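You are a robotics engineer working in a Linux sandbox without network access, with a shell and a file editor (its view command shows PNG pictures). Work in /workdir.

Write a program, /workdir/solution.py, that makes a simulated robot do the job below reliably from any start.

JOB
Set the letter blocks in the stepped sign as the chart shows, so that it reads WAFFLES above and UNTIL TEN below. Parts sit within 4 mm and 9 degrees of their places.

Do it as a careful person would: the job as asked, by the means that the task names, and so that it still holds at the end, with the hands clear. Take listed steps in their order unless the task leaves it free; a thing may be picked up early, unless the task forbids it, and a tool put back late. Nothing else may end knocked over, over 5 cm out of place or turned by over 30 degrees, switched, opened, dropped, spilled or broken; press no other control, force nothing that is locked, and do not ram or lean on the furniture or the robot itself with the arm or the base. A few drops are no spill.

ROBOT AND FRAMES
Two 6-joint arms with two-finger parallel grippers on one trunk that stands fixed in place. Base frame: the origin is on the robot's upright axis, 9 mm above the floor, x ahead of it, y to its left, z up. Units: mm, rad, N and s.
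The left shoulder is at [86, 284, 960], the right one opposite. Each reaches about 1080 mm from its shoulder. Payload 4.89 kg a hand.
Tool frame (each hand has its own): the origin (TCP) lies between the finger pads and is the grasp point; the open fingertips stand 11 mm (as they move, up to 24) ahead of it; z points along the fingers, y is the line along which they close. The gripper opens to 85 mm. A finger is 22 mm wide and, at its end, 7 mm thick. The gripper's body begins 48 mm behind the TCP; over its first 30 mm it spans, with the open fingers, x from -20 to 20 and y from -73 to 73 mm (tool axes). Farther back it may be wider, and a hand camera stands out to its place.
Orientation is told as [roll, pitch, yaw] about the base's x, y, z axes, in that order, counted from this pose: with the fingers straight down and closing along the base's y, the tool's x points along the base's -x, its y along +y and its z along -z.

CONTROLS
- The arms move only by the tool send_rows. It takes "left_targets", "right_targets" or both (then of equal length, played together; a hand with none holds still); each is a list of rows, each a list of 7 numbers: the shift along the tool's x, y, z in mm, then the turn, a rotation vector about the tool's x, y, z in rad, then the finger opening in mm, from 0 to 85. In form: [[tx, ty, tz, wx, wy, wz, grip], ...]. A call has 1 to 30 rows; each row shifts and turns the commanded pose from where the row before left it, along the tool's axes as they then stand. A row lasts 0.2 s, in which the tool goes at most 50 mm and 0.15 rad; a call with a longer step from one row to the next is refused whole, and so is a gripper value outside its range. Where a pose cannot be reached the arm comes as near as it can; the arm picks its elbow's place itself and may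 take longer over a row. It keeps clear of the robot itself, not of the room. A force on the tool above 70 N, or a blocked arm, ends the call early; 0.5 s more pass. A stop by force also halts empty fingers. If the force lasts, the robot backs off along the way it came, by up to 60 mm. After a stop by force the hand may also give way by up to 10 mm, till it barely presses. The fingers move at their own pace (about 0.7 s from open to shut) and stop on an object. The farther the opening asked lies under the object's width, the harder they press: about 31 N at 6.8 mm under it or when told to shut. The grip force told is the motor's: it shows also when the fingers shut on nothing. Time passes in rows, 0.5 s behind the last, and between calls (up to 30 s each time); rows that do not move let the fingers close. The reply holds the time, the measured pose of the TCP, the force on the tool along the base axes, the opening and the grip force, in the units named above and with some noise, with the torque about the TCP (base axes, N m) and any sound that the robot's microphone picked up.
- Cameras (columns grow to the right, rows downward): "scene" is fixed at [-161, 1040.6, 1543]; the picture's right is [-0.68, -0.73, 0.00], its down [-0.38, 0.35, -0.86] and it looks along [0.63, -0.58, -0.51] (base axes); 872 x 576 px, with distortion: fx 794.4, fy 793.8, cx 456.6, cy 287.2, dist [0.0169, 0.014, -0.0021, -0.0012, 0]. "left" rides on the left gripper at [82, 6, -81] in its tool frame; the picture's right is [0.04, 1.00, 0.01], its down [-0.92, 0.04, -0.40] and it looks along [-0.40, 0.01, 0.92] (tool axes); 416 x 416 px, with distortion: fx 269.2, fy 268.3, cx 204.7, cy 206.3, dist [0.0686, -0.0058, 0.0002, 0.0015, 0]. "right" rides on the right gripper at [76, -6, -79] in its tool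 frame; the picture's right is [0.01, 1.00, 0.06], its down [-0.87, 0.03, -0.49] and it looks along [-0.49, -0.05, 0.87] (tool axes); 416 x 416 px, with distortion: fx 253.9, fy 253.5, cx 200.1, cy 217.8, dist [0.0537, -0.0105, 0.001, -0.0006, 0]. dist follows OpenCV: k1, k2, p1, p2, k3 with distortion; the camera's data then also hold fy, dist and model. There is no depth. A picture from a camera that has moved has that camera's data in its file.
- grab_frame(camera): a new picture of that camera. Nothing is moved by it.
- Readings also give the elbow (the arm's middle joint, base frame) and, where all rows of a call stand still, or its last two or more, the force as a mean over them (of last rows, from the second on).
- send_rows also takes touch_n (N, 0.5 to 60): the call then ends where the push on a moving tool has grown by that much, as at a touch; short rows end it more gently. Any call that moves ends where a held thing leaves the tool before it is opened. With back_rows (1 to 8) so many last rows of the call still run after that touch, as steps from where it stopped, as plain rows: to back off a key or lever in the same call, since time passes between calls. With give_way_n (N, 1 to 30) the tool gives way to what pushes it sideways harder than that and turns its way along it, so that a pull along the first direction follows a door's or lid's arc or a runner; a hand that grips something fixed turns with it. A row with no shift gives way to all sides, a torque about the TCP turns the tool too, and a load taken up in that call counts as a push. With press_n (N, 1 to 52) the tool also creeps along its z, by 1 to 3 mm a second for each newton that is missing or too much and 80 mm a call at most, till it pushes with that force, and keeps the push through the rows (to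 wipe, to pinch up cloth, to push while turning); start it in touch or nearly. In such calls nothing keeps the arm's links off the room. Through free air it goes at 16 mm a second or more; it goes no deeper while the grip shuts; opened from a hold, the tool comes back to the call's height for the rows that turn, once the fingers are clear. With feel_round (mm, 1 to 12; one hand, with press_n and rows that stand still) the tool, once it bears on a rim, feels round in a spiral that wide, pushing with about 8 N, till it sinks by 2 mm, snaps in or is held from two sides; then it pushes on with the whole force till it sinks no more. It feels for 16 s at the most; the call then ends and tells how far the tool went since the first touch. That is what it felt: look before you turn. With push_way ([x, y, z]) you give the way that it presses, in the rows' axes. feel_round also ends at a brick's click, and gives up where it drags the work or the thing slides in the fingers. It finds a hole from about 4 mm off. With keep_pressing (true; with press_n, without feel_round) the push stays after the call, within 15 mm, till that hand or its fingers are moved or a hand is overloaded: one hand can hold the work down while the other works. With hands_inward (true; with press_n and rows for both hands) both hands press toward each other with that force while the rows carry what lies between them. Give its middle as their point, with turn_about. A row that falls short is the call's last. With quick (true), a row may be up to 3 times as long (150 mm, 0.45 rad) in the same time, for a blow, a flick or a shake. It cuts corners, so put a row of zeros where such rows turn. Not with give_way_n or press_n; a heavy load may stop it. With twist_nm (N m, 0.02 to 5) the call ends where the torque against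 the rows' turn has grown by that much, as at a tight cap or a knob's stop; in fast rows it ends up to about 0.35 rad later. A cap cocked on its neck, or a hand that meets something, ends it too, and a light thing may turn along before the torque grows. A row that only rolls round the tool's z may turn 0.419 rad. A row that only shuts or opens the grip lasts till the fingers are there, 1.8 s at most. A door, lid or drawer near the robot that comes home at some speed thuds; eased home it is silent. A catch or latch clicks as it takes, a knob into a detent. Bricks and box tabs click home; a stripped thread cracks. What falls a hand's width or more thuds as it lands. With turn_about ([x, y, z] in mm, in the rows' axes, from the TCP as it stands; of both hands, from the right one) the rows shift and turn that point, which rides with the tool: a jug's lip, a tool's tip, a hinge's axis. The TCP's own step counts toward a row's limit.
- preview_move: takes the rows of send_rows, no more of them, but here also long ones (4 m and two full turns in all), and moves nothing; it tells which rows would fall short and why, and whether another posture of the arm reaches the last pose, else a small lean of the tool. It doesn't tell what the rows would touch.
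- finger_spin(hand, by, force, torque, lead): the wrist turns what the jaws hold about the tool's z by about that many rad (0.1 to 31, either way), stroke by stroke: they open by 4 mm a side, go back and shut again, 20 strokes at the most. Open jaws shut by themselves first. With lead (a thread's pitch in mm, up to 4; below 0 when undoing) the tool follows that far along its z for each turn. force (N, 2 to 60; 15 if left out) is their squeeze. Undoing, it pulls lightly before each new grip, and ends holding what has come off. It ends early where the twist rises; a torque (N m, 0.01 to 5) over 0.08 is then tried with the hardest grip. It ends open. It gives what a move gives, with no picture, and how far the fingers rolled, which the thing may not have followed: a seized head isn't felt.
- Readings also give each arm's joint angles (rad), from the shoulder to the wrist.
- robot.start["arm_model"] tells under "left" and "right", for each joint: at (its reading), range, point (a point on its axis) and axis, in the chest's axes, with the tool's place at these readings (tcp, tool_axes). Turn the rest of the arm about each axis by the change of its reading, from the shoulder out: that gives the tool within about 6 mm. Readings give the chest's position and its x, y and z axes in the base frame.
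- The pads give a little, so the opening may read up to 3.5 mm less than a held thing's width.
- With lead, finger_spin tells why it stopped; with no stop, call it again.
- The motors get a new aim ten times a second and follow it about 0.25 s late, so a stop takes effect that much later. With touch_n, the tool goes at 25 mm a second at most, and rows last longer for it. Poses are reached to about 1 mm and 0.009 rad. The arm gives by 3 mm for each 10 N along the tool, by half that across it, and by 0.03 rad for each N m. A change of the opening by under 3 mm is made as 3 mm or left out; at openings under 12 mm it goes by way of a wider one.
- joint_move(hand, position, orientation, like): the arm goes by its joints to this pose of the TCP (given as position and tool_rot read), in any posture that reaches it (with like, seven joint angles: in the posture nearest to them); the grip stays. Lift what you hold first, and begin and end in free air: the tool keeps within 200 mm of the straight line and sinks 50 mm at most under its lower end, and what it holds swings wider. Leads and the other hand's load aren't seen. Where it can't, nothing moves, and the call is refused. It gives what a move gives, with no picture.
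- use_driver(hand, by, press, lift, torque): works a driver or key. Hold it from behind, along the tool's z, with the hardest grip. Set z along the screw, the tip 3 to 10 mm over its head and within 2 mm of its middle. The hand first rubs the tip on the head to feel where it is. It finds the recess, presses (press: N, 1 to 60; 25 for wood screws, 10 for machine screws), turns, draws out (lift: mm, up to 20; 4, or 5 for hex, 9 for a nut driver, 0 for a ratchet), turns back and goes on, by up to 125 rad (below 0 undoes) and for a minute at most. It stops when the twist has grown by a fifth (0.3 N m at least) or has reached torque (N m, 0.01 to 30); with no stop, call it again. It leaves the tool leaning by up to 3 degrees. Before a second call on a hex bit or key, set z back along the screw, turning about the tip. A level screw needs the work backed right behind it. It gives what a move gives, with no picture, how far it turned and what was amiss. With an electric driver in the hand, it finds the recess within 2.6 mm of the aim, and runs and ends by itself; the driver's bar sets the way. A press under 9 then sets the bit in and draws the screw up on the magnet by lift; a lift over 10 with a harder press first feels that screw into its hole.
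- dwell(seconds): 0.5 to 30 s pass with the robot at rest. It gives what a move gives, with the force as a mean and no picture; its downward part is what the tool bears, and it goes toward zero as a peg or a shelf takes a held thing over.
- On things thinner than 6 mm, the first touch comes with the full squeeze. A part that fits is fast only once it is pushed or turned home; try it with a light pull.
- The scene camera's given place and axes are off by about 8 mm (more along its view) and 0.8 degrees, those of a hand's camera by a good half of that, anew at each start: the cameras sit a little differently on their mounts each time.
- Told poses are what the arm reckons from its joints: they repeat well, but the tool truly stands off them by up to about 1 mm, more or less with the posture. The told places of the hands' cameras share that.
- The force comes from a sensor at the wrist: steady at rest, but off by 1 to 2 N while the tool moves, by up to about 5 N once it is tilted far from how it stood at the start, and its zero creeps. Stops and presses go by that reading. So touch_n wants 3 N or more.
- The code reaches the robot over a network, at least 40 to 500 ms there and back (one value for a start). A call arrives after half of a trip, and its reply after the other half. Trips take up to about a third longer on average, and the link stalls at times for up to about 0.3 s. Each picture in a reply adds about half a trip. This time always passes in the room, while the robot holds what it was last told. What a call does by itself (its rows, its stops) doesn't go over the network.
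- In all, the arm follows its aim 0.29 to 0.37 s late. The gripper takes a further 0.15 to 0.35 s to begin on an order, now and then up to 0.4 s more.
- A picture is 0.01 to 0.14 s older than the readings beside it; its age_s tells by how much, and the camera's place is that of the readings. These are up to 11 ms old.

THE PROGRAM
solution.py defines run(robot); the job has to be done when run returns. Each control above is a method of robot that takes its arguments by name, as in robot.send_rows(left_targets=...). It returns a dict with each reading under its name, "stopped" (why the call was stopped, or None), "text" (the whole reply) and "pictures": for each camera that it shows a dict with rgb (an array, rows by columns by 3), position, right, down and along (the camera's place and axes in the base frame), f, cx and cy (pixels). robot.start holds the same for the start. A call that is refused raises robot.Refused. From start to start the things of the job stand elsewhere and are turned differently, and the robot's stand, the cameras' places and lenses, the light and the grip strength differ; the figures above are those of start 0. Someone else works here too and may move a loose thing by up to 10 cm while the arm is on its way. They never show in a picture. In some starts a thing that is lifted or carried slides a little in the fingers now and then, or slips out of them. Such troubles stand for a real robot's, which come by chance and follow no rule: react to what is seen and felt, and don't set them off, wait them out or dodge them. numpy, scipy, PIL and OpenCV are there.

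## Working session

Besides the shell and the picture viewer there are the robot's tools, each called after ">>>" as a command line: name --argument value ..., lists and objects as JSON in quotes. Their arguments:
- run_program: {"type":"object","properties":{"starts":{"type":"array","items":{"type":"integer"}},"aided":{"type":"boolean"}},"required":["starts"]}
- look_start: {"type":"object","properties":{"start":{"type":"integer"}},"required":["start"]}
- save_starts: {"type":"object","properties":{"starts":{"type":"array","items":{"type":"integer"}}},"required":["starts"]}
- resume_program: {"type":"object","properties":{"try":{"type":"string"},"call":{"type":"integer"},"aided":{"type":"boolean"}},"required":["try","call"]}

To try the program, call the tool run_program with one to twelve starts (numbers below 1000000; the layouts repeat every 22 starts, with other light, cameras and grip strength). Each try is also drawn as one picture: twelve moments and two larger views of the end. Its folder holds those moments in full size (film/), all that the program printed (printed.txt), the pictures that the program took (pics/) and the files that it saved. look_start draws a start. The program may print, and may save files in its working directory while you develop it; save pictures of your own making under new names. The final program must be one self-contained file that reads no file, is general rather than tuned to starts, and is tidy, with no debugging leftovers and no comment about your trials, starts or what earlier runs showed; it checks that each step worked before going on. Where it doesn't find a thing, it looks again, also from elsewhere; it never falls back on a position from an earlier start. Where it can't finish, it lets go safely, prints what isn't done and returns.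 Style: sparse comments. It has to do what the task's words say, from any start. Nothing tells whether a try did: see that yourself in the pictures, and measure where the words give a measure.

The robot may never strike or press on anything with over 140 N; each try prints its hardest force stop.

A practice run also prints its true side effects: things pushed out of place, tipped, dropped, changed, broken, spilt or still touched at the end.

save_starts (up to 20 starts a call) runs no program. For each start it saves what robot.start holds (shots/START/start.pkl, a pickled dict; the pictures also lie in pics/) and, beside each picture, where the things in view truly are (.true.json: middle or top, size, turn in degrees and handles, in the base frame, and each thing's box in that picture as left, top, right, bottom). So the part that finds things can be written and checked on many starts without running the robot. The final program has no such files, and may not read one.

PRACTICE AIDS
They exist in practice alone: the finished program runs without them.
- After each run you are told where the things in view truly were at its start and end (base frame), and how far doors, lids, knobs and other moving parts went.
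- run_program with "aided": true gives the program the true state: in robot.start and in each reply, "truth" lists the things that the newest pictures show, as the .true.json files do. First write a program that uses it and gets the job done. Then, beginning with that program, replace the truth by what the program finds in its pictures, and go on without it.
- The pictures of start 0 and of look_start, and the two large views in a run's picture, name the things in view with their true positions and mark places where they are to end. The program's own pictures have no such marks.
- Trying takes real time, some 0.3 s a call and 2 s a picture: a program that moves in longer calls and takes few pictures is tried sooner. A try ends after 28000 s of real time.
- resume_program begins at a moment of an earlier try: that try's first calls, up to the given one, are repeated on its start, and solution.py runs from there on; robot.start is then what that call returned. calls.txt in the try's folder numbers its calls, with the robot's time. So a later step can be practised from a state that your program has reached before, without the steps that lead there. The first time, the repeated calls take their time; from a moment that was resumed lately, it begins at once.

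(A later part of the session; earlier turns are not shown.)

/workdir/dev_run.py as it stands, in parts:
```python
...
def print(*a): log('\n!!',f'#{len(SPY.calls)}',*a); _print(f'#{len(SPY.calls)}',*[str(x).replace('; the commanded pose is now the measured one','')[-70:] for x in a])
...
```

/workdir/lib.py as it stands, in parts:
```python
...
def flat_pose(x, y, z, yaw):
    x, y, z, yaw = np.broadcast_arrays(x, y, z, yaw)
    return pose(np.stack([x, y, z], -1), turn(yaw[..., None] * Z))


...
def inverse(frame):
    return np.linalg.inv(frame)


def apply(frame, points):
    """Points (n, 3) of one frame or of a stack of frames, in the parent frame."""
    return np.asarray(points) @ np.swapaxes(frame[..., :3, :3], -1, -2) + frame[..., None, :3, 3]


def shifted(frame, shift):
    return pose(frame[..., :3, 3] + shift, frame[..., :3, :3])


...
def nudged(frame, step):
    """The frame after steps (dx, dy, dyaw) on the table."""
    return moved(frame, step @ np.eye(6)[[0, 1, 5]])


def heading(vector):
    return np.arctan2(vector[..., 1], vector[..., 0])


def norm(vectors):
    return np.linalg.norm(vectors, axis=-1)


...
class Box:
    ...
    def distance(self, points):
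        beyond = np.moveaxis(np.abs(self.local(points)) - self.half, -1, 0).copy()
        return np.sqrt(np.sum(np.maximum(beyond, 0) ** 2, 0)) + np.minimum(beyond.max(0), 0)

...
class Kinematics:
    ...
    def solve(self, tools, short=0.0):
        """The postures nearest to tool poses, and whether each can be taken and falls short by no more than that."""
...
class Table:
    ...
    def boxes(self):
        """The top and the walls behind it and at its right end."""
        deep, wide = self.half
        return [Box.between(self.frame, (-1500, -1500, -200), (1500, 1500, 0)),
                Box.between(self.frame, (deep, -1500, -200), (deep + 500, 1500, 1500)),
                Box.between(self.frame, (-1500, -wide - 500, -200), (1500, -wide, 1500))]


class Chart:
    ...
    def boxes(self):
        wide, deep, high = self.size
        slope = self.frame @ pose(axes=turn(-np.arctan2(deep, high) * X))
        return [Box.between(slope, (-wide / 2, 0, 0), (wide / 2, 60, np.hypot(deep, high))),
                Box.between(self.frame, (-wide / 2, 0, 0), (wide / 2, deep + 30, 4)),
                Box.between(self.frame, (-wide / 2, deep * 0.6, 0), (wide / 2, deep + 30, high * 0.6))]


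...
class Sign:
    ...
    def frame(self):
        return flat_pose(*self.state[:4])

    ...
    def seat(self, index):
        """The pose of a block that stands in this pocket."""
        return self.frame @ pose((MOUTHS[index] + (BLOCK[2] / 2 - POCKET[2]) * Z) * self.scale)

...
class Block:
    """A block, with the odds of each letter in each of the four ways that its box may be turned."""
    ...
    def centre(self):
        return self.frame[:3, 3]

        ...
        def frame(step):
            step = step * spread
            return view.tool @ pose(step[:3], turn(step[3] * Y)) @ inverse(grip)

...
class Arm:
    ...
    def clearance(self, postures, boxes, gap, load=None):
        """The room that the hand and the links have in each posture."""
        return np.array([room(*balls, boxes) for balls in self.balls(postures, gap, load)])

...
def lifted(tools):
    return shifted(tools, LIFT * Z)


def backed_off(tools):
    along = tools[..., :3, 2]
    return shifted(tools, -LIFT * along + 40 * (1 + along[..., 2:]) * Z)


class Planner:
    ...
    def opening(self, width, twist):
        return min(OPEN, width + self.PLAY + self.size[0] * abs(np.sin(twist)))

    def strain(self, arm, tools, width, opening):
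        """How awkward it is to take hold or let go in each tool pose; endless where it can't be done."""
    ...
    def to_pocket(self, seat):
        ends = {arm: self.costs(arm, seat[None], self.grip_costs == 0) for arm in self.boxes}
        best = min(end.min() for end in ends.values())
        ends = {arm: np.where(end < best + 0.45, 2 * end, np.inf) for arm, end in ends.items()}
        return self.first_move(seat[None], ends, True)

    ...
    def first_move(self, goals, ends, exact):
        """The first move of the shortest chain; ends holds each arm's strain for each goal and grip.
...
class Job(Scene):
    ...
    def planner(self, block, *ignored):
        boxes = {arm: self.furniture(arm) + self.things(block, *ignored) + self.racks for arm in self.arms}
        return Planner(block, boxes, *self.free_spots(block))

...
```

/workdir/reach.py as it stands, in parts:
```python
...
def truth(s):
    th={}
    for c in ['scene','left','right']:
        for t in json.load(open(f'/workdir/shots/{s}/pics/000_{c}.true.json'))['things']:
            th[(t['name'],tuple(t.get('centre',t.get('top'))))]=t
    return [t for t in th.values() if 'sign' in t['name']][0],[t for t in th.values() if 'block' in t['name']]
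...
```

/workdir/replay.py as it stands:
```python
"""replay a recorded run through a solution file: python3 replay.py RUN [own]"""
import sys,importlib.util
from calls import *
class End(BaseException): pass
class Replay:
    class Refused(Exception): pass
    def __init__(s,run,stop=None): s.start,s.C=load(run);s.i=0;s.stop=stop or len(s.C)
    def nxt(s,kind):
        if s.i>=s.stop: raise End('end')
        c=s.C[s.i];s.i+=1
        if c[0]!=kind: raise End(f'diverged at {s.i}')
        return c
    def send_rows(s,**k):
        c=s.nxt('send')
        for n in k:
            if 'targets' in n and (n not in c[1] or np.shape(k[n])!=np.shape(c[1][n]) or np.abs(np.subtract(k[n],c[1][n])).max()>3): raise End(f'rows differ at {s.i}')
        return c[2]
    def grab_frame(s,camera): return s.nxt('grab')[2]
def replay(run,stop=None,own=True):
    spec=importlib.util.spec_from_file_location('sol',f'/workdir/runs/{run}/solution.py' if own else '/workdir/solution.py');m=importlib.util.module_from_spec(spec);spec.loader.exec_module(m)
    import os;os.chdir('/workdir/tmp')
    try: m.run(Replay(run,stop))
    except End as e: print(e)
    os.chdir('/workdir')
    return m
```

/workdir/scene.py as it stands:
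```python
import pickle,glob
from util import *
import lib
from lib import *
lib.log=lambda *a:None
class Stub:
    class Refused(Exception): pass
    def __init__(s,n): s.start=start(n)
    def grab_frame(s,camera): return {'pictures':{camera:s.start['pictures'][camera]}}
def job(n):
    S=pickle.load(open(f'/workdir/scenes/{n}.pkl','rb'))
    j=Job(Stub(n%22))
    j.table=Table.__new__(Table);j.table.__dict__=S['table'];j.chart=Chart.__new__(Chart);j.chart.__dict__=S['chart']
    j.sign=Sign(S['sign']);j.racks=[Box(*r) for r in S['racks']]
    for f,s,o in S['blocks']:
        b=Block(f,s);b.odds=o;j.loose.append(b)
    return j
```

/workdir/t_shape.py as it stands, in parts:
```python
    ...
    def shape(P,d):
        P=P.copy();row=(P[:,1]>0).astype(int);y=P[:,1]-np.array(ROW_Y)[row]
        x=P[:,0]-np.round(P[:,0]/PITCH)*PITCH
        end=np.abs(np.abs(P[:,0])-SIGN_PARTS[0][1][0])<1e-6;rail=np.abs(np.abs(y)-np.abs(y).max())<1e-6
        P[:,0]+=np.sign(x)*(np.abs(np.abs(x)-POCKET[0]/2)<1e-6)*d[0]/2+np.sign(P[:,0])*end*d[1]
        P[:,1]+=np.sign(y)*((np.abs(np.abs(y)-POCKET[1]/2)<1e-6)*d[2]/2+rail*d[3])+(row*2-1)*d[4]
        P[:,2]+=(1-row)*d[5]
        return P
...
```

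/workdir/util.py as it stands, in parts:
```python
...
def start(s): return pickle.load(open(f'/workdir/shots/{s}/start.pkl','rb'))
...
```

```bash
cd /workdir && cut -c1-260 runs/038_start2027/log.txt; ls runs/038_start2027; ls scenes; cat t_mc.py t_why.py | head -80
```

```text
cal 10 10 [859.9  281.93 731.43   5.09  93.66] .90 .91 .90 .83 .90 .88 .82 .90 .94 .84 .92 .92 .94 .86 .93 .91 .83 .95 susp 7 1 33 views ?AEEFFHILLMNPSTTUW 
#72 N8 l c0.0 w11 t1 tw0.0 F see 0.5 0.00 0.99 held [ 0.05 -0.11 -0.02] -0.002 0.75 sign 1.00 sign 0.98 in -0.0 ok 0.97 
#85 E7 l c0.0 w11 t1 tw0.0 F see 0.3 0.00 0.97 held [ 0.26 -0.09  0.12] -0.003 0.86 sign 0.99 sign 0.98 in -0.1 ok 1.00 
#98 T6 l c0.0 w11 t1 tw0.0 F see 0.3 0.02 0.96 held [0.42 0.02 0.08] -0.002 0.89 sign 1.00 sign 0.97 in 0.1 ok 0.97 
#111 L4 l c0.0 w11 t1 tw0.0 F see 0.2 0.00 0.96 held [0.02 0.37 0.05] 0.001 0.87 sign 1.00 sign 0.95 in -0.0 ok 0.95 
#124 T2 l c0.0 w11 t1 tw0.0 F see 0.2 0.01 0.94 held [ 0.63 -0.21  0.12] -0.001 0.81 sign 0.98 sign 0.97 in 0.5 ok 0.97 
#137 U0 l c0.0 w11 t1 tw0.0 F see 1.0 0.01 0.95 held [ 0.05  0.14 -0.05] -0.002 0.86 sign 0.99 sign 0.92 in 0.2 ok 0.97 
#150 NoneNone r c4.2 w30 t15 tw0.0 F see 0.8 0.01 0.85 held [-0.39 -0.35  0.02] -0.003 0.81 cov 0 down 0.1 see 0.8 0.02 0.90 
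#165 N1 l c0.0 w11 t1 tw0.0 F see 0.2 0.02 0.95 held [0.18 0.1  0.03] 0.000 0.81 sign 0.99 sign 0.94 in 0.2 ok 0.95 sign 0.95 .91 .90 .91 .84 .86 .75 .95 .93 .93 .94 .62 susp 13 0 sign 0.86 .90 .90 .86 .91 .84 .87 .91 .91 .93 .97 .94 susp 15 0 
#284 S15 l c0.2 w11 t1 tw0.0 F see 0.2 0.03 0.97 held [-0.41 -0.13 -0.04] -0.001 0.80 sign 0.91 sign 0.92 in -0.1 ok 0.94 
#297 E14 l c0.0 w11 t1 tw0.0 F see 0.4 0.02 0.97 held [-0.12  0.13 -0.02] -0.002 0.82 sign 0.93 sign 0.86 in -0.0 ok 0.95 
#310 L13 l c4.7 w30 t30 tw0.0 [784.  83.] see 0.5 0.05 0.93 held [-0.44  0.38  0.18] -0.001 0.78 cov 0 down 0.6 see 0.6 0.04 0.90 
#321 L13 l c0.0 w11 t1 tw0.0 F see 0.7 0.01 0.97 held [-0.13  0.23 -0.01] -0.002 0.81 sign 0.89 sign 0.88 in -0.6 ok 1.00 
#334 F12 l c0.0 w11 t1 tw0.0 F see 0.6 0.01 0.96 held [0.05 0.07 0.02] -0.002 0.80 sign 0.92 sign 0.92 in -0.2 ok 0.98 
#347 F11 l c4.3 w11 t30 tw0.0 [784.  83.] see 1.1 0.01 0.99 held [ 0.26 -0.04  0.16] -0.002 0.71 cov 0 down 0.1 see 0.3 0.01 0.97 
#358 F11 l c0.0 w11 t1 tw0.0 F see 1.1 0.00 0.97 held [-0.11  0.23 -0.01] -0.002 0.86 sign 0.92 sign 0.94 in -0.2 ok 0.95 
#371 A10 l c0.0 w11 t1 tw0.0 F see 0.3 0.01 0.94 held [-0.37  0.19 -0.09] -0.002 0.85 sign 0.89 sign 0.91 in 0.2 ok 0.95 
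#384 W9 l c0.0 w11 t1 tw0.0 F see 0.1 0.01 0.96 held [ 0.11 -0.28  0.1 ] -0.003 0.90 sign 0.91 sign 0.72 in 0.1 ok 0.94 
back UNTLTENWAFFLES 2 [] 0.85 [2.1 0.1] 
!! #402 open [np.int64(3)] cpu 137 
calls.pkl
calls.txt
film
film.png
log.txt
pics
printed.txt
scene.pkl
solution.py
110.pkl
111.pkl
112.pkl
113.pkl
115.pkl
116.pkl
117.pkl
119.pkl
120.pkl
123.pkl
124.pkl
125.pkl
126.pkl
127.pkl
128.pkl
129.pkl
130.pkl
131.pkl
132.pkl
134.pkl
135.pkl
136.pkl
139.pkl
14.pkl
140.pkl
141.pkl
142.pkl
143.pkl
144.pkl
145.pkl
148.pkl
153.pkl
156.pkl
157.pkl
"""random resting poses on the sign: share that can be picked"""
from scene import *
import sys,time,os
E=np.vstack([along_edges([(a,b) for a,b in itertools.combinations(CORNERS*BLOCK/2,2) if (a!=b).sum()==1],2.5,0.5)[0]/BLOCK*2,box_surface((6,3,8))[0]])
def settle(j,frame,size,rng):
    S=j.sign;div=[Box(S.frame@pose((m+(s*19,0,-6))*S.scale),np.array([2.5,7,6])*S.scale) for m in MOUTHS for s in (-1,1)]+[Box(S.frame@pose(np.array([s*157,28,56])*S.scale),np.array([23,7,6])*S.scale) for s in (-1,1)]
    B=[b for b in S.walls()+div+[b.box for b in j.blocks]+j.table.boxes()[:1]+j.chart.boxes()+j.racks if b.distance(np.array([*frame[:2,3],j.table.height+30]))<80]
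    for it in range(rng.integers(70,220)):
        st=rng.normal(size=(12,6))*[.5,.5,.6,.035,.035,.035]*rng.uniform(.1,1.5,(12,1));st[:,2]=-abs(st[:,2]);F=moved(frame,st)
        ok=room(apply(F,E*size/2),np.zeros(len(E)),B,0.01)>-.2
        if ok.any(): frame=F[ok][np.argmin(F[ok][:,2,3])]
    return frame
def cases(n,count):
    j=job(n);j.sign_lost=False;rng=np.random.default_rng(n);blocks=list(j.loose);order=sorted(j.open_pockets(),key=lambda i:i>8)
    while count:
        k=rng.integers(15);j.loose=list(blocks);j.seated={};b=None
        for i in order[:k+1]:
            b=next((b for b in j.loose if b.letter==POCKETS[i][0]),None)
            if b: j.loose.remove(b)
            if i!=order[k]: j.seated[i]=Block(j.sign.seat(i),BLOCK*j.sign.scale)
        if not b: continue
        p=apply(j.sign.frame,[(np.clip(MOUTHS[order[k]][0]+rng.normal()*50,-180,180),rng.uniform(-70,70),125 if k>8 else 92)])[0]
        x=Block(settle(j,pose(p,Rotation.random(random_state=rng).as_matrix()),b.size,rng),b.size)
        j.loose.append(x);count-=1;yield j,x,order[k]
def one(n):
    out=[]
    for c,(j,x,index) in enumerate(cases(n,20)):
        t=time.process_time();P=j.planner(x,*j.suiting(*j.open_pockets()));m=P.to_view();odd=len(P.grips)>440
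        kind='odd' if m and odd else 'usual' if m else 'none'
        if not m and x.box.corners()[:,2].min()<j.table.height+3:
            s=j.slides(x)
            if len(s) and P.drag(s): kind='drag'
        out.append(kind)
        if kind=='none': f=inverse(j.sign.frame)@x.frame;print(n,c,len(j.seated),f[:3,3].round(),'up',abs(f[2,:3]).round(1),'x',abs(f[0,:3]).round(1),f'{time.process_time()-t:.0f}s',flush=True)
    return out
if __name__=='__main__':
    from multiprocessing import Pool
    print(Counter(sum(Pool(2).map(one,[int(a) for a in sys.argv[1:]]),[])))
from scene import *
import sys
j=job(int(sys.argv[1]));j.sign_lost=False
b=max((b for b in j.loose if b.letter==sys.argv[2]),key=lambda b:b.centre[0]);P=j.planner(b);print(b.centre)
for arm in j.arms:
  for tw in (0,.25,-.25,.5,-.5,.75,-.75):
    for g,w,c in zip(P.grips,P.widths,P.grip_costs):
        t=(nudged(b.frame,tw*Z)@g)[None]
        if t[0,2,2]>-.3 or (tw and c): continue
        p,f=arm.shape.solve(t,8)
        if not f[0]: continue
        sh=next(s for s in np.arange(-60,9,.5) if arm.shape.solve(t,s)[1][0]);o=P.opening(w,tw)
        cl=np.array([arm.clearance(p,[x],o)[:,0] for x in P.boxes[arm]])
        print(arm.name,tw,w.round(),c,'tilt',round(np.degrees(np.arccos(-t[0,2,2]))),'short',sh,p[0].round(2),cl.min(0).round(),cl.argmin(0),P.strain(arm,t,w,o).round(1))
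```

```bash
cd /workdir && cp runs/038_start2027/scene.pkl scenes/2027.pkl && python3 t_why.py 2027 I | sort -k8 -n | head -60; python3 - <<'E'
from scene import *
j=job(2027);j.sign_lost=False
for b in j.loose: print(b.letter,b.centre.round(1),np.degrees(heading(b.frame[:3,0])).round(),b.size.round(1))
print(j.arms[1].shape.shoulder,j.arms[1].shape.span,j.arms[1].shape.upper+j.arms[1].shape.fore, j.table.frame, j.table.half)
E
```

```text
right -0.5 11.0 0.0 tilt 60 short -23.0 [ 0.17  1.52  0.49 -1.05  0.08  0.05] [-18.   3.] [35 35] [inf]
right -0.25 11.0 0.0 tilt 60 short -21.0 [ 0.11  1.52  0.47 -1.01  0.35  0.21] [ -8. -47.] [25  2] [inf]
right -0.25 11.0 0.0 tilt 60 short -21.0 [ 0.11  1.52  0.47 -1.01  0.35 -2.93] [  7. -47.] [25  2] [inf]
right -0.5 11.0 0.0 tilt 53 short -21.0 [ 0.17  1.48  0.47 -0.91  0.07  0.05] [-4.  5.] [25  2] [inf]
right -0.25 11.0 0.0 tilt 53 short -19.5 [ 0.11  1.49  0.46 -0.88  0.31  0.25] [-10. -41.] [25  2] [inf]
right -0.25 11.0 0.0 tilt 53 short -19.5 [ 0.11  1.49  0.46 -0.88  0.31 -2.89] [ 22. -41.] [25  2] [inf]
right 0 11.0 1.6 tilt 56 short -13.5 [ 0.05  1.53  0.38 -0.85  0.57  0.44] [  6. -90.] [0 2] [inf]
right 0 11.0 1.6 tilt 56 short -13.5 [ 0.05  1.53  0.38 -0.85  0.57 -2.7 ] [ 22. -90.] [25  2] [inf]
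right -0.5 11.0 0.0 tilt 45 short -12.5 [ 0.17  1.49  0.37 -0.78  0.06  0.06] [0. 6.] [25  2] [inf]
right 0 11.0 1.6 tilt 53 short -12.0 [ 0.06  1.52  0.36 -0.78  0.54  0.48] [ 14. -85.] [0 2] [inf]
right 0 11.0 1.6 tilt 53 short -12.0 [ 0.06  1.52  0.36 -0.78  0.54 -2.67] [ 28. -85.] [25  2] [inf]
right -0.25 11.0 0.0 tilt 45 short -11.5 [ 0.12  1.49  0.36 -0.75  0.27  0.28] [ -5. -35.] [25  2] [inf]
right -0.25 11.0 0.0 tilt 45 short -11.5 [ 0.12  1.49  0.36 -0.75  0.27 -2.86] [ 27. -35.] [0 2] [inf]
right 0 11.0 0.4 tilt 53 short -11.5 [ 0.06  1.55  0.36 -0.78  0.54  0.48] [-11. -87.] [0 2] [inf]
right 0 11.0 0.4 tilt 53 short -11.5 [ 0.06  1.55  0.36 -0.78  0.54 -2.66] [  4. -87.] [0 2] [inf]
right -0.75 11.0 0.0 tilt 60 short -11.0 [ 0.24  1.58  0.35 -1.04 -0.2  -0.11] [-18. -20.] [35 30] [inf]
right -0.75 11.0 0.0 tilt 53 short -10.5 [ 0.23  1.54  0.34 -0.9  -0.17 -0.14] [-2.  3.] [35 30] [inf]
right 0 11.0 0.4 tilt 60 short -10.0 [ 0.04  1.61  0.34 -0.92  0.61  0.41] [-29. -96.] [0 2] [inf]
right 0 11.0 0.4 tilt 60 short -10.0 [ 0.04  1.61  0.34 -0.92  0.61 -2.73] [  4. -96.] [0 2] [inf]
right 0 11.0 1.6 tilt 49 short -9.0 [ 0.07  1.52  0.32 -0.72  0.5   0.5 ] [ 19. -79.] [25  2] [inf]
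right 0 11.0 1.6 tilt 49 short -9.0 [ 0.07  1.52  0.32 -0.72  0.5  -2.64] [ 29. -79.] [0 2] [inf]
right 0 11.0 0.0 tilt 53 short -7.5 [ 0.06  1.55  0.3  -0.78  0.54  0.47] [ 12. -83.] [0 2] [inf]
right 0 11.0 0.0 tilt 53 short -7.5 [ 0.06  1.55  0.3  -0.78  0.54 -2.67] [ 28. -83.] [0 2] [inf]
right 0 11.0 0.0 tilt 60 short -7.5 [ 0.05  1.6   0.3  -0.92  0.6   0.41] [ -4. -93.] [0 2] [inf]
right 0 11.0 0.0 tilt 60 short -7.5 [ 0.05  1.6   0.3  -0.92  0.6  -2.73] [ 19. -93.] [25  2] [inf]
right 0 11.0 0.4 tilt 45 short -6.5 [ 0.07  1.55  0.28 -0.66  0.47  0.53] [  4. -76.] [0 2] [inf]
right 0 11.0 0.4 tilt 45 short -6.5 [ 0.07  1.55  0.28 -0.66  0.47 -2.61] [  4. -76.] [0 2] [inf]
right 0 11.0 1.6 tilt 45 short -4.0 [ 0.08  1.54  0.23 -0.66  0.46  0.52] [ 21. -74.] [25  2] [inf]
right 0 11.0 1.6 tilt 45 short -4.0 [ 0.08  1.54  0.23 -0.66  0.46 -2.62] [ 29. -74.] [0 2] [inf]
right -0.75 11.0 0.0 tilt 45 short -3.5 [ 0.23  1.56  0.22 -0.77 -0.15 -0.15] [ 4. 32.] [23 30] [1.4]
right 0 11.0 0.4 tilt 68 short -1.0 [ 0.03  1.74  0.16 -1.06  0.66  0.33] [ -45. -104.] [0 2] [inf]
right 0 11.0 0.4 tilt 68 short -1.0 [ 0.03  1.74  0.16 -1.06  0.66 -2.81] [  -1. -104.] [0 2] [inf]
[1071.396  -89.006  753.91 ]
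right 0 11.0 0.0 tilt 45 short 0.0 [ 0.08  1.59  0.13 -0.66  0.46  0.52] [ 21. -72.] [25  2] [inf]
right 0 11.0 0.0 tilt 45 short 0.0 [ 0.08  1.59  0.13 -0.66  0.46 -2.62] [ 27. -72.] [0 2] [inf]
right -0.5 11.0 0.0 tilt 38 short 2.0 [ 0.18  1.57  0.11 -0.65  0.05  0.07] [10.  7.] [23  2] [inf]
right 0 11.0 1.6 tilt 41 short 2.5 [ 0.08  1.58  0.11 -0.6   0.43  0.54] [ 23. -67.] [25  2] [inf]
right 0 11.0 1.6 tilt 41 short 2.5 [ 0.08  1.58  0.11 -0.6   0.43 -2.6 ] [ 29. -67.] [0 2] [inf]
right -0.25 11.0 0.0 tilt 38 short 3.0 [ 0.13  1.57  0.11 -0.62  0.23  0.3 ] [  7. -28.] [25  2] [inf]
right -0.25 11.0 0.0 tilt 38 short 3.0 [ 0.13  1.57  0.11 -0.62  0.23 -2.84] [ 26. -28.] [0 2] [inf]
right 0 11.0 0.4 tilt 38 short 5.0 [ 0.09  1.59  0.11 -0.54  0.39  0.56] [  5. -64.] [0 2] [inf]
right 0 11.0 0.4 tilt 38 short 5.0 [ 0.09  1.59  0.11 -0.54  0.39 -2.58] [  5. -64.] [0 2] [inf]
E [767.8 234.9 753.9] -106.0 [30.  11.2 45. ]
F [910.6 422.5 753.9] 102.0 [30.  11.2 45. ]
T [726.5 352.7 753.9] -83.0 [30.  11.2 45. ]
E [862.   74.9 753.9] 89.0 [30.  11.2 45. ]
N [710.3 208.2 753.9] 29.0 [30.  11.2 45. ]
P [647.7 546.8 759.9] -48.0 [30.  11.2 45. ]
M [ 901.8 -113.7  759.9] -71.0 [30.  11.2 45. ]
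W [673.4 669.2 753.9] -50.0 [30.  11.2 45. ]
None [ 920.1 -166.2  753.9] 41.0 [30.  11.2 45. ]
F [1015.5  526.5  753.9] -8.0 [30.  11.2 45. ]
T [675.1 274.7 753.9] 100.0 [30.  11.2 45. ]
A [ 726.4 -149.7  753.9] 89.0 [30.  11.2 45. ]
U [758.4 -62.9 753.9] -103.0 [30.  11.2 45. ]
H [821.1 -78.5 759.9] -72.0 [30.  11.2 45. ]
L [1006.2   50.3  753.9] -86.0 [30.  11.2 45. ]
S [885.  634.2 753.9] -129.0 [30.  11.2 45. ]
L [623.8 406.  753.9] -102.0 [30.  11.2 45. ]
I [1071.4  -89.   753.9] -136.0 [30.  11.2 45. ]
[  60.  -419.8  960. ] 815.8778345655335 817.113407079388 [[  0.975  -0.224   0.    944.   ]
 [  0.224   0.975   0.    274.   ]
 [  0.      0.      1.    731.431]
 [  0.      0.      0.      1.   ]] [350. 600.]
```

View /workdir/runs/038_start2027/film.png

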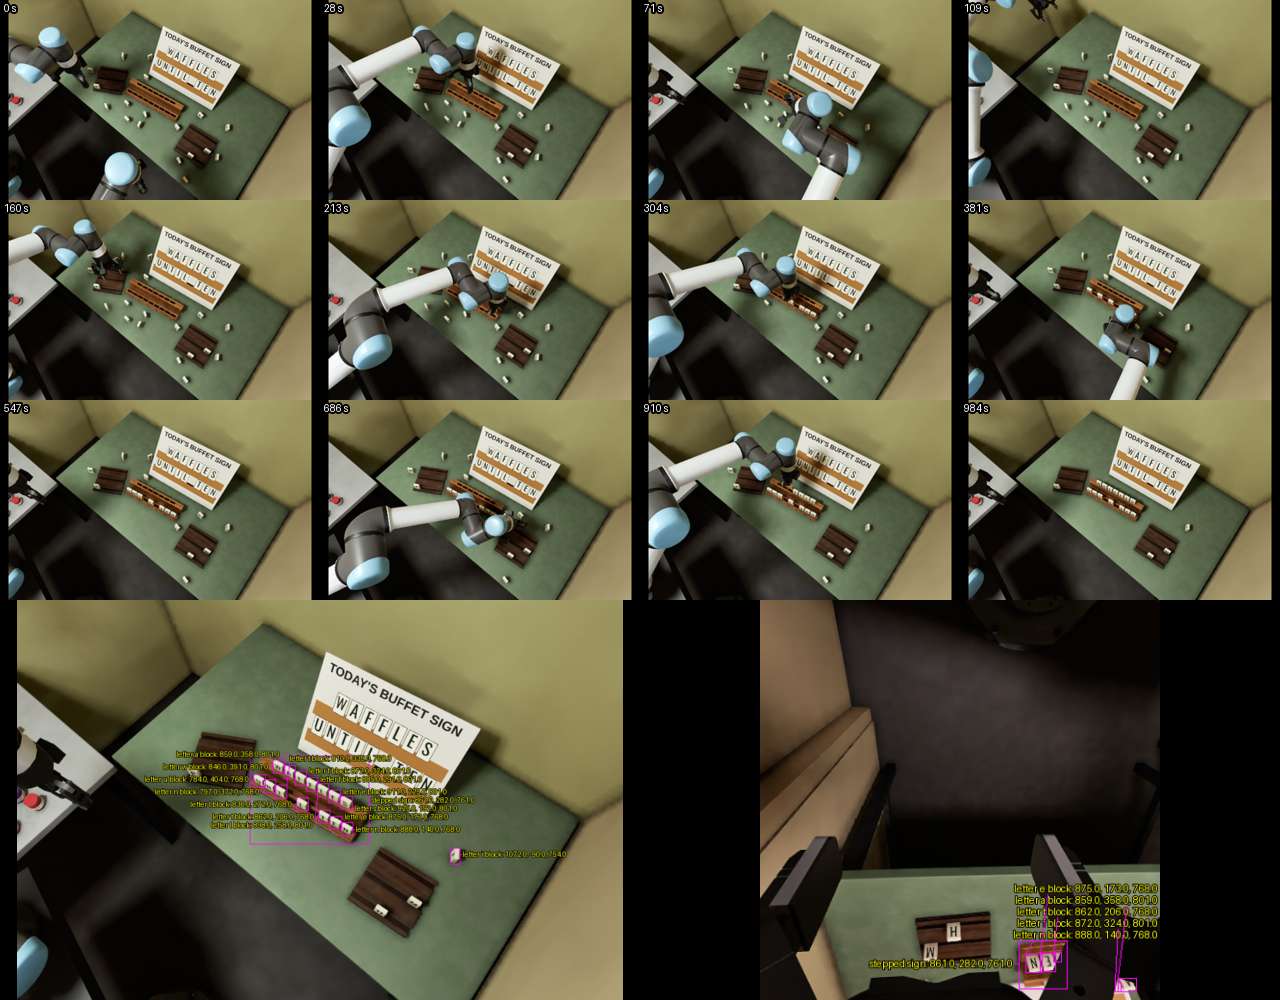

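```bash
cd /workdir && cat > t_why2.py <<'E'
from replay import *
import pickle
m=replay('038_start2027',int(sys.argv[1]));j=m.job
globals().update({k:v for k,v in m.__dict__.items() if k not in('print','job','__name__')})
b=[b for b in j.loose if b.letter=='I'][0];P=j.planner(b);print(b.centre,np.degrees(heading(b.frame[:3,0])),j.arms[1].shape.shoulder,len(P.grips))
arm=j.arms[1]
for i,x in enumerate(P.boxes[arm]): 
    if x.distance(b.centre)<260: print(i,x.frame[:3,3].round(),x.half.round(),np.degrees(heading(x.frame[:3,0])).round())
R=[]
for tw in np.arange(-8,1)/8:
    for g,w,c,tt in zip(P.grips,P.widths,P.grip_costs,P.twistable):
        t=(nudged(b.frame,tw*Z)@g)[None]
        if t[0,2,2]>-.3 or (tw and not tt): continue
        p,f=arm.shape.solve(t,8)
        if not f[0]: continue
        sh=next(s for s in np.arange(-60,9,.5) if arm.shape.solve(t,s)[1][0]);o=P.opening(w,tw)
        cl=[]
        for ps,gap in ((t,o),(t,w),(shifted(t,20*Z),w),(shifted(t,-25*t[:,:3,2]),o),(lifted(t),w),(backed_off(t),o)):
            q,_=arm.shape.solve(ps);cl.append([arm.clearance(q,[x],gap)[:,0] for x in P.boxes[arm]])
        cl=np.array(cl);mn=cl.min((0,1))
        R.append((min(mn.min(),-sh-1.5),f"tw {tw} c{c} tilt {np.degrees(np.arccos(-t[0,2,2])):.0f} short {sh} spin {p[0,5]:.2f} cl {mn.round(1)} box {cl.min(0).argmin(0)} pose {cl.min(1).argmin(0)} {P.strain(arm,t,w,o).round(1)}"))
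for r in sorted(R,reverse=True)[:14]: print(round(r[0],1),r[1])
print(P.to_pocket(j.sign.seat(3)))
E
time python3 t_why2.py 178
```

```text
rows differ at 86
[1071.4   -89.01  753.91] -136.37890639251376 [  59.7  -420.23  959.68] 440
0 [944. 274. 631.] [1500. 1500.  100.] 13.0
2 [1134. -554. 1381.] [1500.  250.  850.] 13.0
3 [1113.  273.  852.] [229.  34. 160.] -71.0
4 [1103.  269.  733.] [229.  97.   6.] -71.0
5 [1147.  285.  813.] [229.  50.  85.] -71.0
10 [1113.  273.  852.] [217.  30. 156.] -71.0
11 [1103.  269.  733.] [217.  93.   2.] -71.0
12 [1147.  285.  813.] [217.  46.  81.] -71.0
13 [860. 282. 738.] [169.  47.   7.] -68.0
15 [887. 292. 761.] [169.  18.  17.] -68.0
16 [884. 291. 784.] [169.  15.   6.] -68.0
20 [862.  75. 754.] [15.  6. 22.] 89.0
22 [ 902. -114.  760.] [15.  6. 22.] -71.0
24 [ 920. -166.  754.] [15.  6. 22.] 41.0
29 [821. -78. 760.] [15.  6. 22.] -72.0
30 [1006.   50.  754.] [15.  6. 22.] -86.0
35 [885. -58. 738.] [87. 88.  7.] 19.0
3.5 tw -0.875 c1.6 tilt 53 short -5.0 spin 2.91 cl [27.1  4.5] box [22 29] pose [0 0] [2.]
1.0 tw -0.875 c1.6 tilt 49 short -2.5 spin 2.89 cl [29.  19.6] box [ 0 29] pose [1 0] [1.7]
1.0 tw -0.875 c1.6 tilt 49 short -2.5 spin -0.25 cl [ 4.4 19.6] box [22 29] pose [3 0] [1.5]
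-0.5 tw -0.5 c1.6 tilt 38 short -1.0 spin 0.07 cl [2.2 5.9] box [22  2] pose [0 5] [inf]
-1.0 tw -0.875 c0.0 tilt 53 short -0.5 spin 2.91 cl [27.6  1. ] box [ 0 29] pose [1 0] [inf]
-1.0 tw -0.75 c1.6 tilt 41 short -0.5 spin -0.16 cl [ 1.1 40. ] box [22  0] pose [0 0] [inf]
-3.0 tw -0.875 c1.6 tilt 45 short 1.5 spin 2.88 cl [28.8 35.6] box [ 0 29] pose [1 0] [inf]
-3.0 tw -0.875 c1.6 tilt 45 short 1.5 spin -0.27 cl [ 7.3 35.6] box [22 29] pose [0 0] [inf]
-3.0 tw -0.625 c1.6 tilt 38 short 1.5 spin -0.05 cl [ 2.9 25.3] box [22  2] pose [0 2] [inf]
-3.2 tw -0.625 c1.6 tilt 41 short -6.0 spin -0.05 cl [-3.2 26.3] box [22  2] pose [0 2] [inf]
-3.5 tw -0.75 c1.6 tilt 45 short -7.0 spin -0.15 cl [-3.5 35.2] box [22 29] pose [0 0] [inf]
-3.5 tw -0.75 c0.0 tilt 45 short -3.0 spin -0.15 cl [-3.5 32.3] box [22 29] pose [3 0] [inf]
-3.8 tw -0.875 c1.6 tilt 53 short -5.0 spin -0.24 cl [-3.8  4.5] box [35 29] pose [0 0] [inf]
-4.0 tw -0.5 c0.0 tilt 38 short 2.5 spin 0.07 cl [1.4 6. ] box [22  2] pose [0 5] [inf]
None
real	1m4.196s
user	1m7.260s
sys	0m0.879s
```

```bash
cd /workdir && python3 - <<'E'
from util import *
s=start(3)
print(s['arm_model']['right']['range'],s['arm_model']['right']['at'])
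print(s['arm_model']['left']['range'])
E
cat dev_twist.py; cat src/p3_room.py
```

```text
[[-2.96706, 2.96706], [-1.65806, 1.95477], [0.0, 0.0], [0.03491, 2.86234], [-1.15192, 4.76475], [-2.96706, 2.96706], [-3.05433, 3.05433]] [0.45099, 0.32271, 0.0, 1.43414, 1.75667, 1.57097, 0.45064]
[[-2.96706, 2.96706], [-1.65806, 1.95477], [0.0, 0.0], [0.03491, 2.86234], [-1.15192, 4.76475], [-2.96706, 2.96706], [-3.05433, 3.05433]]
def HOOK(j):
    used=[]
    for tw in (0,0.375,0.5,0.625,0.75):
        best=None
        for b in j.loose:
            if b in used or b.letter in ('P','H','M'): continue
            P=j.planner(b)
            for arm in j.arms:
                for t in (tw,-tw):
                    c=P.costs(arm,nudged(b.frame,t*Z)[None],(P.grip_costs==1.6)&(abs(P.grips[:,2,2]+.707)<.02),t)[0]
                    if best is None or c.min()<best[0]: best=(c.min(),b,arm,t,P.grips[c.argmin()],P.opening(b.size[1],t))
        c,b,arm,t,g,o=best;used.append(b)
        m=Move(c,b,arm,g,b.size[1],o,t,nudged(b.frame,t*Z),False)
        try: j.transfer(m)
        except Trouble as e: print(e)
# ---------------------------------------------------------------- table and chart

class Table:
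    """The table top. Its frame has x from the robot's side to the far wall."""

    def __init__(self, views, height):
        self.height, self.half = height, TABLE / 2
        cell, origin = 4.0, np.array([-200.0, -1400.0])
        xs, ys = origin[0] + cell * np.arange(500), origin[1] + cell * np.arange(750)
        cells = grid(xs, ys, [height]).reshape(len(xs), len(ys), 3)
        votes = np.zeros(cells.shape[:2])
        for view in views:
            alike = ramp(norm((chroma(view.rgb) - view.camera.table) * (1, 0.3, 0)), 0.17, 0.1)
            top, seen = view.at(view.green * alike, cells)
            votes += seen * np.where(top > 0.5, 1.0, -0.4)
        if (votes > 0).sum() * cell ** 2 < 0.2 * TABLE.prod():
            raise Trouble("the table is not in view")
        votes = ndimage.gaussian_filter(np.clip(votes, -0.05, 0.2).T, 1.5).astype(np.float32)

        def score(rows, step=16):
            axes = [np.linspace(step / 2 - half, half - step / 2, int(2 * half / step)) for half in self.half]
            points = apply(flat_pose(rows[:, 0], rows[:, 1], 0, rows[:, 2]), grid(*axes, [0]))
            return sample(votes, (points[..., :2] - origin) / cell).sum(1)

        tries = grid(np.arange(500, 1300, 50), np.arange(-700, 900, 50), np.arange(-0.9, 0.91, 0.1))
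        (x, y, self.yaw), _ = climb(score, tries[np.argmax(score(tries, 100))], (32, 32, 0.064), 6)
        self.frame = flat_pose(x, y, height, self.yaw)
        self.votes = votes  # DEV

    def inset(self, points):
        """How far points lie inside the table's outline."""
        return (self.half - np.abs((points - self.frame[:3, 3]) @ self.frame[:3, :2])).min(-1)

    def spots(self, step, border, height=0.0):
        """A grid of points over the table."""
        axes = [np.linspace(border - half, half - border, int(2 * (half - border) / step) + 1) for half in self.half]
        return apply(self.frame, grid(*axes, [height]))

    def boxes(self):
        """The top and the walls behind it and at its right end."""
        deep, wide = self.half
        return [Box.between(self.frame, (-1500, -1500, -200), (1500, 1500, 0)),
                Box.between(self.frame, (deep, -1500, -200), (deep + 500, 1500, 1500)),
                Box.between(self.frame, (-1500, -wide - 500, -200), (1500, -wide, 1500))]


class Chart:
    """The leaning chart, found by its two orange bands on white; its frame is at its lower edge."""

    def __init__(self, views, table):
        self.views, self.height = views, table.height
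        spots = table.spots(16, 60)
        spots = spots[np.abs((spots - table.frame[:3, 3]) @ table.frame[:3, 1]) < table.half[1] - 200]
        tries = np.array([(x, y, table.yaw - np.pi / 2 + yaw, 0.97) for x, y, _ in spots
                          for yaw in np.radians(np.arange(-36, 37, 6))])
        scores = np.concatenate([self.score(part, 5) for part in np.array_split(tries, 20)])
        fits = [climb(self.score, start, (10, 10, 0.05, 0.04), 3) for start in tries[np.argsort(-scores)[:24]]]
        (x, y, yaw, scale), _ = max(fits, key=lambda fit: fit[1])
        self.frame, self.size = flat_pose(x, y, self.height, yaw), CHART * scale

    def score(self, rows, count=9):
        frames = scaled(np.insert(rows, 2, self.height, 1))
        along, sides = np.linspace(-0.46, 0.46, count), np.linspace(0.05, 0.95, count)

        def face(across, up):
            return grid(across, up)[:, [0, 1, 1]] * CHART

        def rim(outward):
            return np.vstack([face(along, [*-outward, *1 + outward]), face([*-0.5 - outward, *0.5 + outward], sides)])

        bands, white = face(along, (0.145, 0.23, 0.445, 0.525)), face(along, (0.1, 0.34, 0.6, 0.75))
        steps = np.array([0.008, 0.022, 0.05])
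        total = 0.0
        for view in self.views:
            for image, points, sign in ((view.wood, bands, 2), (view.paper, white, 2),
                                        (view.paper, rim(-steps), 2), (view.paper, rim(steps), -2)):
                values, seen = view.at(image, apply(frames, points))
                total = total + sign * ((values - 0.5) * seen).mean(1)
        return total

    def boxes(self):
        wide, deep, high = self.size
        slope = self.frame @ pose(axes=turn(-np.arctan2(deep, high) * X))
        return [Box.between(slope, (-wide / 2, 0, 0), (wide / 2, 60, np.hypot(deep, high))),
                Box.between(self.frame, (-wide / 2, 0, 0), (wide / 2, deep + 30, 4)),
                Box.between(self.frame, (-wide / 2, deep * 0.6, 0), (wide / 2, deep + 30, high * 0.6))]


def find_racks(views, table, blockers):
    """Boxes for the wide, low things on the table."""
    xs, ys = (np.arange(10 - half, half - 10, 3.0) for half in table.half)
    cells = apply(table.frame, grid(xs, ys, [RACK_HEIGHT / 2])).reshape(len(xs), len(ys), 3)
    votes = np.zeros(cells.shape[:2])
    for view in views:
        green, seen = view.at(view.green, cells)
        seen[seen] = ~hidden(blockers, view.eye, cells[seen], 3)
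        votes += seen * np.where(green > 0.5, -3, 1)
    disc = cv2.getStructuringElement(cv2.MORPH_ELLIPSE, (17, 17))
    labels, count = ndimage.label(ndimage.binary_opening(votes > 0, disc))
    racks = []
    for label in range(1, count + 1):
        centre, size, degrees = cv2.minAreaRect(cells[labels == label][:, :2].astype(np.float32))
        if min(size) > 100:
            frame = flat_pose(*centre, table.height + RACK_HEIGHT / 2, np.radians(degrees))
            racks.append(Box(frame, np.array([*size, RACK_HEIGHT]) / 2))
    return racks
```

```bash
cd /workdir && cat t_plan.py; python3 - <<'E'
import os,json,numpy as np
from reach import truth
S=sorted(int(s) for s in os.listdir('shots'))
R=[]
for s in S:
    try: sg,bl=truth(s);s0,b0=truth(s%22)
    except Exception as e: continue
    d=np.array(sg['centre'][:2])-s0['centre'][:2]
    R.append([s,*d,sg['yaw']-s0['yaw'],sg['foot_top_z'][0],sg['size'][0]/340,*bl[0]['size']])
R=np.array(R);np.set_printoptions(suppress=True,precision=2,linewidth=200)
print(R[R[:,0]>21]);print(R.min(0),R.max(0))
E
```

```text
from scene import *
import sys,time
def sim(n):
    j=job(n);j.sign_lost=False;out=[];t=time.time()
    def transfer(move,index=None):
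        b=move.block;tl=lambda f:np.degrees(np.arccos(-.9999*(f@move.grip)[2,2]))
        if not(move.final and move.cost<2.5): out.append(f"{b.letter}{index}{move.arm.name[0]}:{tl(b.frame):.0f}>{tl(move.goal):.0f}"+(f'w{move.width:.0f}' if move.width>14 else '')+(f'tw{move.twist}' if move.twist else '')+('F' if move.final else ''))
        b.frame=move.goal
        if move.final and index is not None: j.loose.remove(b);j.seated[index]=b
    j.transfer=transfer
    for b in j.loose:
        if not b.letter and j.lacking(): b.odds[0,list(STROKES).index(list(Counter(''.join(LINES).replace(' ',''))-Counter(x.letter for x in j.loose))[0])]=999
    while j.fill() or j.make_room(): pass
    print(n,'OPEN' if j.open_pockets() else 'ok',[int(i) for i in j.next_pockets()],' '.join(out),f'{time.time()-t:.0f}s',flush=True)
    return j
if __name__=='__main__':
    for n in sys.argv[1:]: sim(int(n))
[[  22.      0.      0.      0.    731.      0.98   30.     11.     44.  ]
 [  33.      0.      0.      0.    741.      1.03   31.     12.     47.  ]
 [  36.      0.      0.      0.    737.      1.05   32.     12.     48.  ]
 [  58.      0.      0.      0.    737.      1.05   32.     12.     48.  ]
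 [1000.      0.      0.      0.    741.      0.99   30.     11.     45.  ]
 [1001.      0.      0.      0.    741.      1.03   31.     12.     47.  ]
 [1002.      0.      0.      0.    739.      1.03   31.     12.     47.  ]
 [1003.      0.      0.      0.    732.      1.04   32.     12.     47.  ]
 [1004.      0.      0.      0.    737.      1.05   32.     12.     48.  ]
 [1005.      0.      0.      0.    741.      0.99   30.     11.     45.  ]
 [1006.      0.      0.      0.    741.      0.99   30.     11.     45.  ]
 [1007.      0.      1.      0.    733.      0.98   30.     11.     45.  ]
 [1008.      0.      0.      0.    742.      1.04   31.     12.     47.  ]
 [1009.      0.      0.      0.    744.      1.     30.     11.     45.  ]
 [1010.      0.      0.      0.    734.      0.98   30.     11.     44.  ]
 [1011.      0.      0.      0.    744.      0.99   30.     11.     45.  ]
 [1012.      0.      0.      0.    731.      0.98   30.     11.     44.  ]
 [1013.      0.      0.      0.    749.      1.05   32.     12.     48.  ]
 [1014.      0.      0.      0.    732.      1.03   31.     12.     46.  ]
 [1015.      0.      0.      0.    732.      0.99   30.     11.     45.  ]
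 [2000.      0.      0.      0.    734.      0.98   30.     11.     44.  ]
 [2001.      0.      0.      0.    744.      0.99   30.     11.     45.  ]
 [2002.      0.      0.      0.    731.      0.98   30.     11.     44.  ]
 [2003.      0.      0.      0.    749.      1.05   32.     12.     48.  ]
 [2004.      0.      0.      0.    732.      1.03   31.     12.     46.  ]
 [2005.      0.      0.      0.    732.      0.99   30.     11.     45.  ]
 [2006.      0.      0.      0.    737.      1.05   32.     12.     48.  ]
 [2007.      0.      0.      0.    738.      0.99   30.     11.     45.  ]
 [2008.      0.      0.      0.    741.      1.04   31.     12.     47.  ]
 [2009.      0.      0.      0.    741.      1.02   31.     12.     46.  ]
 [2014.      0.      0.      0.    739.      1.03   31.     12.     47.  ]
 [2015.      0.      0.      0.    732.      1.04   32.     12.     47.  ]
 [2016.      0.      0.      0.    737.      1.05   32.     12.     48.  ]
 [2017.      0.      0.      0.    741.      0.99   30.     11.     45.  ]
 [2018.      0.      0.      0.    741.      0.99   30.     11.     45.  ]
 [2019.      0.      0.      0.    733.      0.98   30.     11.     45.  ]
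 [2020.      0.      0.      0.    742.      1.04   31.     12.     47.  ]
 [2021.      0.      0.      0.    744.      1.     30.     11.     45.  ]
 [2022.      0.      0.      0.    734.      0.98   30.     11.     44.  ]
 [2023.      0.      0.      0.    744.      0.99   30.     11.     45.  ]
 [2024.      0.      0.      0.    731.      0.98   30.     11.     44.  ]]
[  0.     0.     0.     0.   731.     0.98  30.    11.    44.  ] [2024.      0.      1.      0.    749.      1.05   32.     12.     48.  ]
```

```bash
cd /workdir && cat t_map.py; echo ----; cat t_mc2.py; python3 - <<'E'
import numpy as np
from reach import truth
from scene import *
M={int(f[:-4])%22:int(f[:-4]) for f in __import__('os').listdir('scenes')}
D=[];G=[];T=[]
for s in range(22):
    sg,bl=truth(s);j=job(M[s])
    P=np.array([b['centre'] for b in bl])
    for b,p in zip(bl,P):
        d=min(np.hypot(p[0]-86,p[1]-284*k) for k in(1,-1));d3=min(np.linalg.norm(p-(86,284*k,960)) for k in(1,-1))
        t=(inverse(j.table.frame)@np.r_[p,1])[:2]
        D.append((round(d),round(d3),s,b['name'][7],t.round().tolist()));G.append(np.sort(np.linalg.norm(P-p,axis=1))[1]);T.append([*t,min(x.distance(p) for x in j.chart.boxes()),min(x.distance(p) for x in j.sign.boxes())])
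print(sorted(D)[-14:]);print(np.percentile(G,[0,5,25,50]));print(np.percentile(T,[0,2,10,50,90,98,100],axis=0).round())
E
```

```text
from sn import *
np.set_printoptions(precision=2)
def survey(run):
    d=pickle.load(open(f'/workdir/runs/{run}/sv.pkl','rb'));j=build(d);j.views=[view_of(j,d['C'],v) for v in d['views']];return j,d
def maps(v): return (np.dstack([v.pale,v.pale+v.green*.7,v.pale+v.brown*.6]).clip(0,1)*255).astype(np.uint8)
if __name__=='__main__':
    j,d=survey(sys.argv[1]);ims=[];print(d['N'],{k:(c[1],c[2]) for k,c in d['cams'].items()})
    for v,w in zip(j.views,d['views']):
        if str(w[0]+1) in sys.argv[2:]: ims+=[label(v.rgb[...,::-1],f'{w[0]+1}{w[1][0]}'),maps(v)]
    cv2.imwrite('tmp/m.png',mont(ims,4,0.9))
----
from t_mc import *
for n,c in ((144,11),(135,3)):
    for k,(j,x,index) in enumerate(cases(n,c+1)): pass
    def tr(s):
        P=j.planner(x,*j.suiting(*j.open_pockets()));print(n,s,sum(np.isfinite(P.costs(a,x.frame[None])).sum() for a in j.arms),bool(P.to_view()))
    print(sorted(map(int,j.seated)));tr('base')
    Kinematics.MOST_SPIN=3.03;tr('spin');Kinematics.MOST_SPIN=2.95
    Arm.HAND_SPARE=2;tr('hand');Arm.HAND_SPARE=6
    Arm.FINGER_SPARE=0;tr('finger');Arm.FINGER_SPARE=1
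    Planner.PLAY=5;tr('play');Planner.PLAY=11
    ch=j.chart.frame;j.chart.frame=shifted(ch,300*X);tr('chart');j.chart.frame=ch
    j.seated={};tr('seated')
[(943, 963, 11, 'n', [10.0, -431.0]), (949, 971, 3, 'l', [9.0, -232.0]), (954, 975, 14, 'u', [93.0, -268.0]), (961, 981, 6, 'n', [92.0, 207.0]), (961, 981, 12, 'e', [130.0, -206.0]), (961, 983, 3, 'f', [128.0, 229.0]), (964, 985, 13, 'n', [31.0, -458.0]), (968, 989, 2, 'i', [129.0, -186.0]), (973, 994, 4, 'u', [26.0, -449.0]), (977, 997, 7, 'n', [106.0, -290.0]), (983, 1002, 7, 't', [124.0, 298.0]), (994, 1013, 15, 'e', [57.0, -307.0]), (997, 1017, 5, 'w', [64.0, 367.0]), (1005, 1026, 3, 'i', [42.0, -384.0])]
[37.202 47.011 65.933 82.683]
[[-316. -487.   39.   25.]
 [-303. -465.   51.   34.]
 [-289. -367.   85.   49.]
 [-169.   14.  287.  143.]
 [  29.  367.  406.  295.]
 [ 103.  461.  449.  358.]
 [ 135.  487.  492.  513.]]
```

```bash
cd /workdir && cat > t_far.py <<'E'
"""far standing blocks at random places: share that can be picked"""
from scene import *
import sys,os,time
M={int(f[:-4])%22:int(f[:-4]) for f in sorted(os.listdir('scenes'))}
def cases(s,count=30):
    j=job(M[s]);j.sign_lost=False;rng=np.random.default_rng(s);size=j.loose[0].size
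    while count:
        p=apply(j.table.frame,[(rng.uniform(-300,140),rng.uniform(-490,490),size[2]/2)])[0];d=min(np.hypot(p[0]-86,p[1]-284*k) for k in(1,-1));yaw=rng.uniform(0,7)
        if not 900<d<1012 or min(x.distance(p) for x in j.chart.boxes())<45 or min(x.distance(p) for x in j.sign.boxes()+j.racks+[b.box for b in j.loose])<30: continue
        if (inverse(j.chart.frame)@np.r_[p,1])[1]>0 and abs((inverse(j.chart.frame)@np.r_[p,1])[0])<240: continue
        count-=1;yield j,Block(flat_pose(*p,yaw),size),d
def one(s):
    out=[]
    for c,(j,b,d) in enumerate(cases(s)):
        P=j.planner(b,*[x for x in j.loose if x.letter not in('P','H','M')])
        ends={a:np.zeros((1,len(P.grips))) for a in j.arms};m=P.first_move(b.frame[None],ends,False)
        out.append((s,c,d,bool(m),*(inverse(j.chart.frame)@b.frame)[:2,3],*(inverse(j.table.frame)@b.frame)[:2,3],np.degrees(heading(b.frame[:3,0]))%180))
    return out
if __name__=='__main__':
    from multiprocessing import Pool
    R=np.array(sum(Pool(2).map(one,range(22)),[]));np.set_printoptions(suppress=True,precision=0,linewidth=200)
    for lo in range(900,1012,20): k=(R[:,2]>=lo)&(R[:,2]<lo+20);print(lo,k.sum(),'fail',(R[k,3]==0).sum())
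    if len(sys.argv)>1: print(R[R[:,3]==0])
E
time python3 t_far.py v
```

```text
900 146 fail 0
920 155 fail 0
940 127 fail 0
960 117 fail 7
980 73 fail 3
1000 42 fail 6
[[   0.    0. 1000.    0.  401.  -34.   77. -457.  113.]
 [   0.   12.  986.    0.  300.  -36.   72. -356.  120.]
 [   0.   17.  999.    0.  430.  -41.   71. -486.   87.]
 [   0.   18.  964.    0.  413.  -74.   38. -470.   95.]
 [   1.    5.  999.    0.  392. -111.   73. -368.  114.]
 [   3.    0. 1007.    0.  405.  -65.   40. -460.  104.]
 [   6.    9.  973.    0.  330.  -20.  113. -430.   31.]
 [  10.   18.  979.    0.  482.  -13.  133. -484.   17.]
 [  11.   21. 1009.    0.  431.  -36.   73. -458.  105.]
 [  16.   29.  976.    0.  519. -130.   60. -464.   89.]
 [  18.    1. 1005.    0.  287.   13.   74. -373.   69.]
 [  18.   19.  963.    0.  390.  -26.   22. -470.   94.]
 [  19.   11. 1007.    0.  434.   96.  117. -483.   37.]
 [  20.   19.  977.    0.  366. -143.   50. -484.   40.]
 [  20.   29.  971.    0.  333. -137.   49. -451.   87.]
 [  21.    5. 1007.    0.  393.  -30.  109. -481.  101.]]
real	1m4.526s
user	2m1.265s
sys	0m0.389s
```

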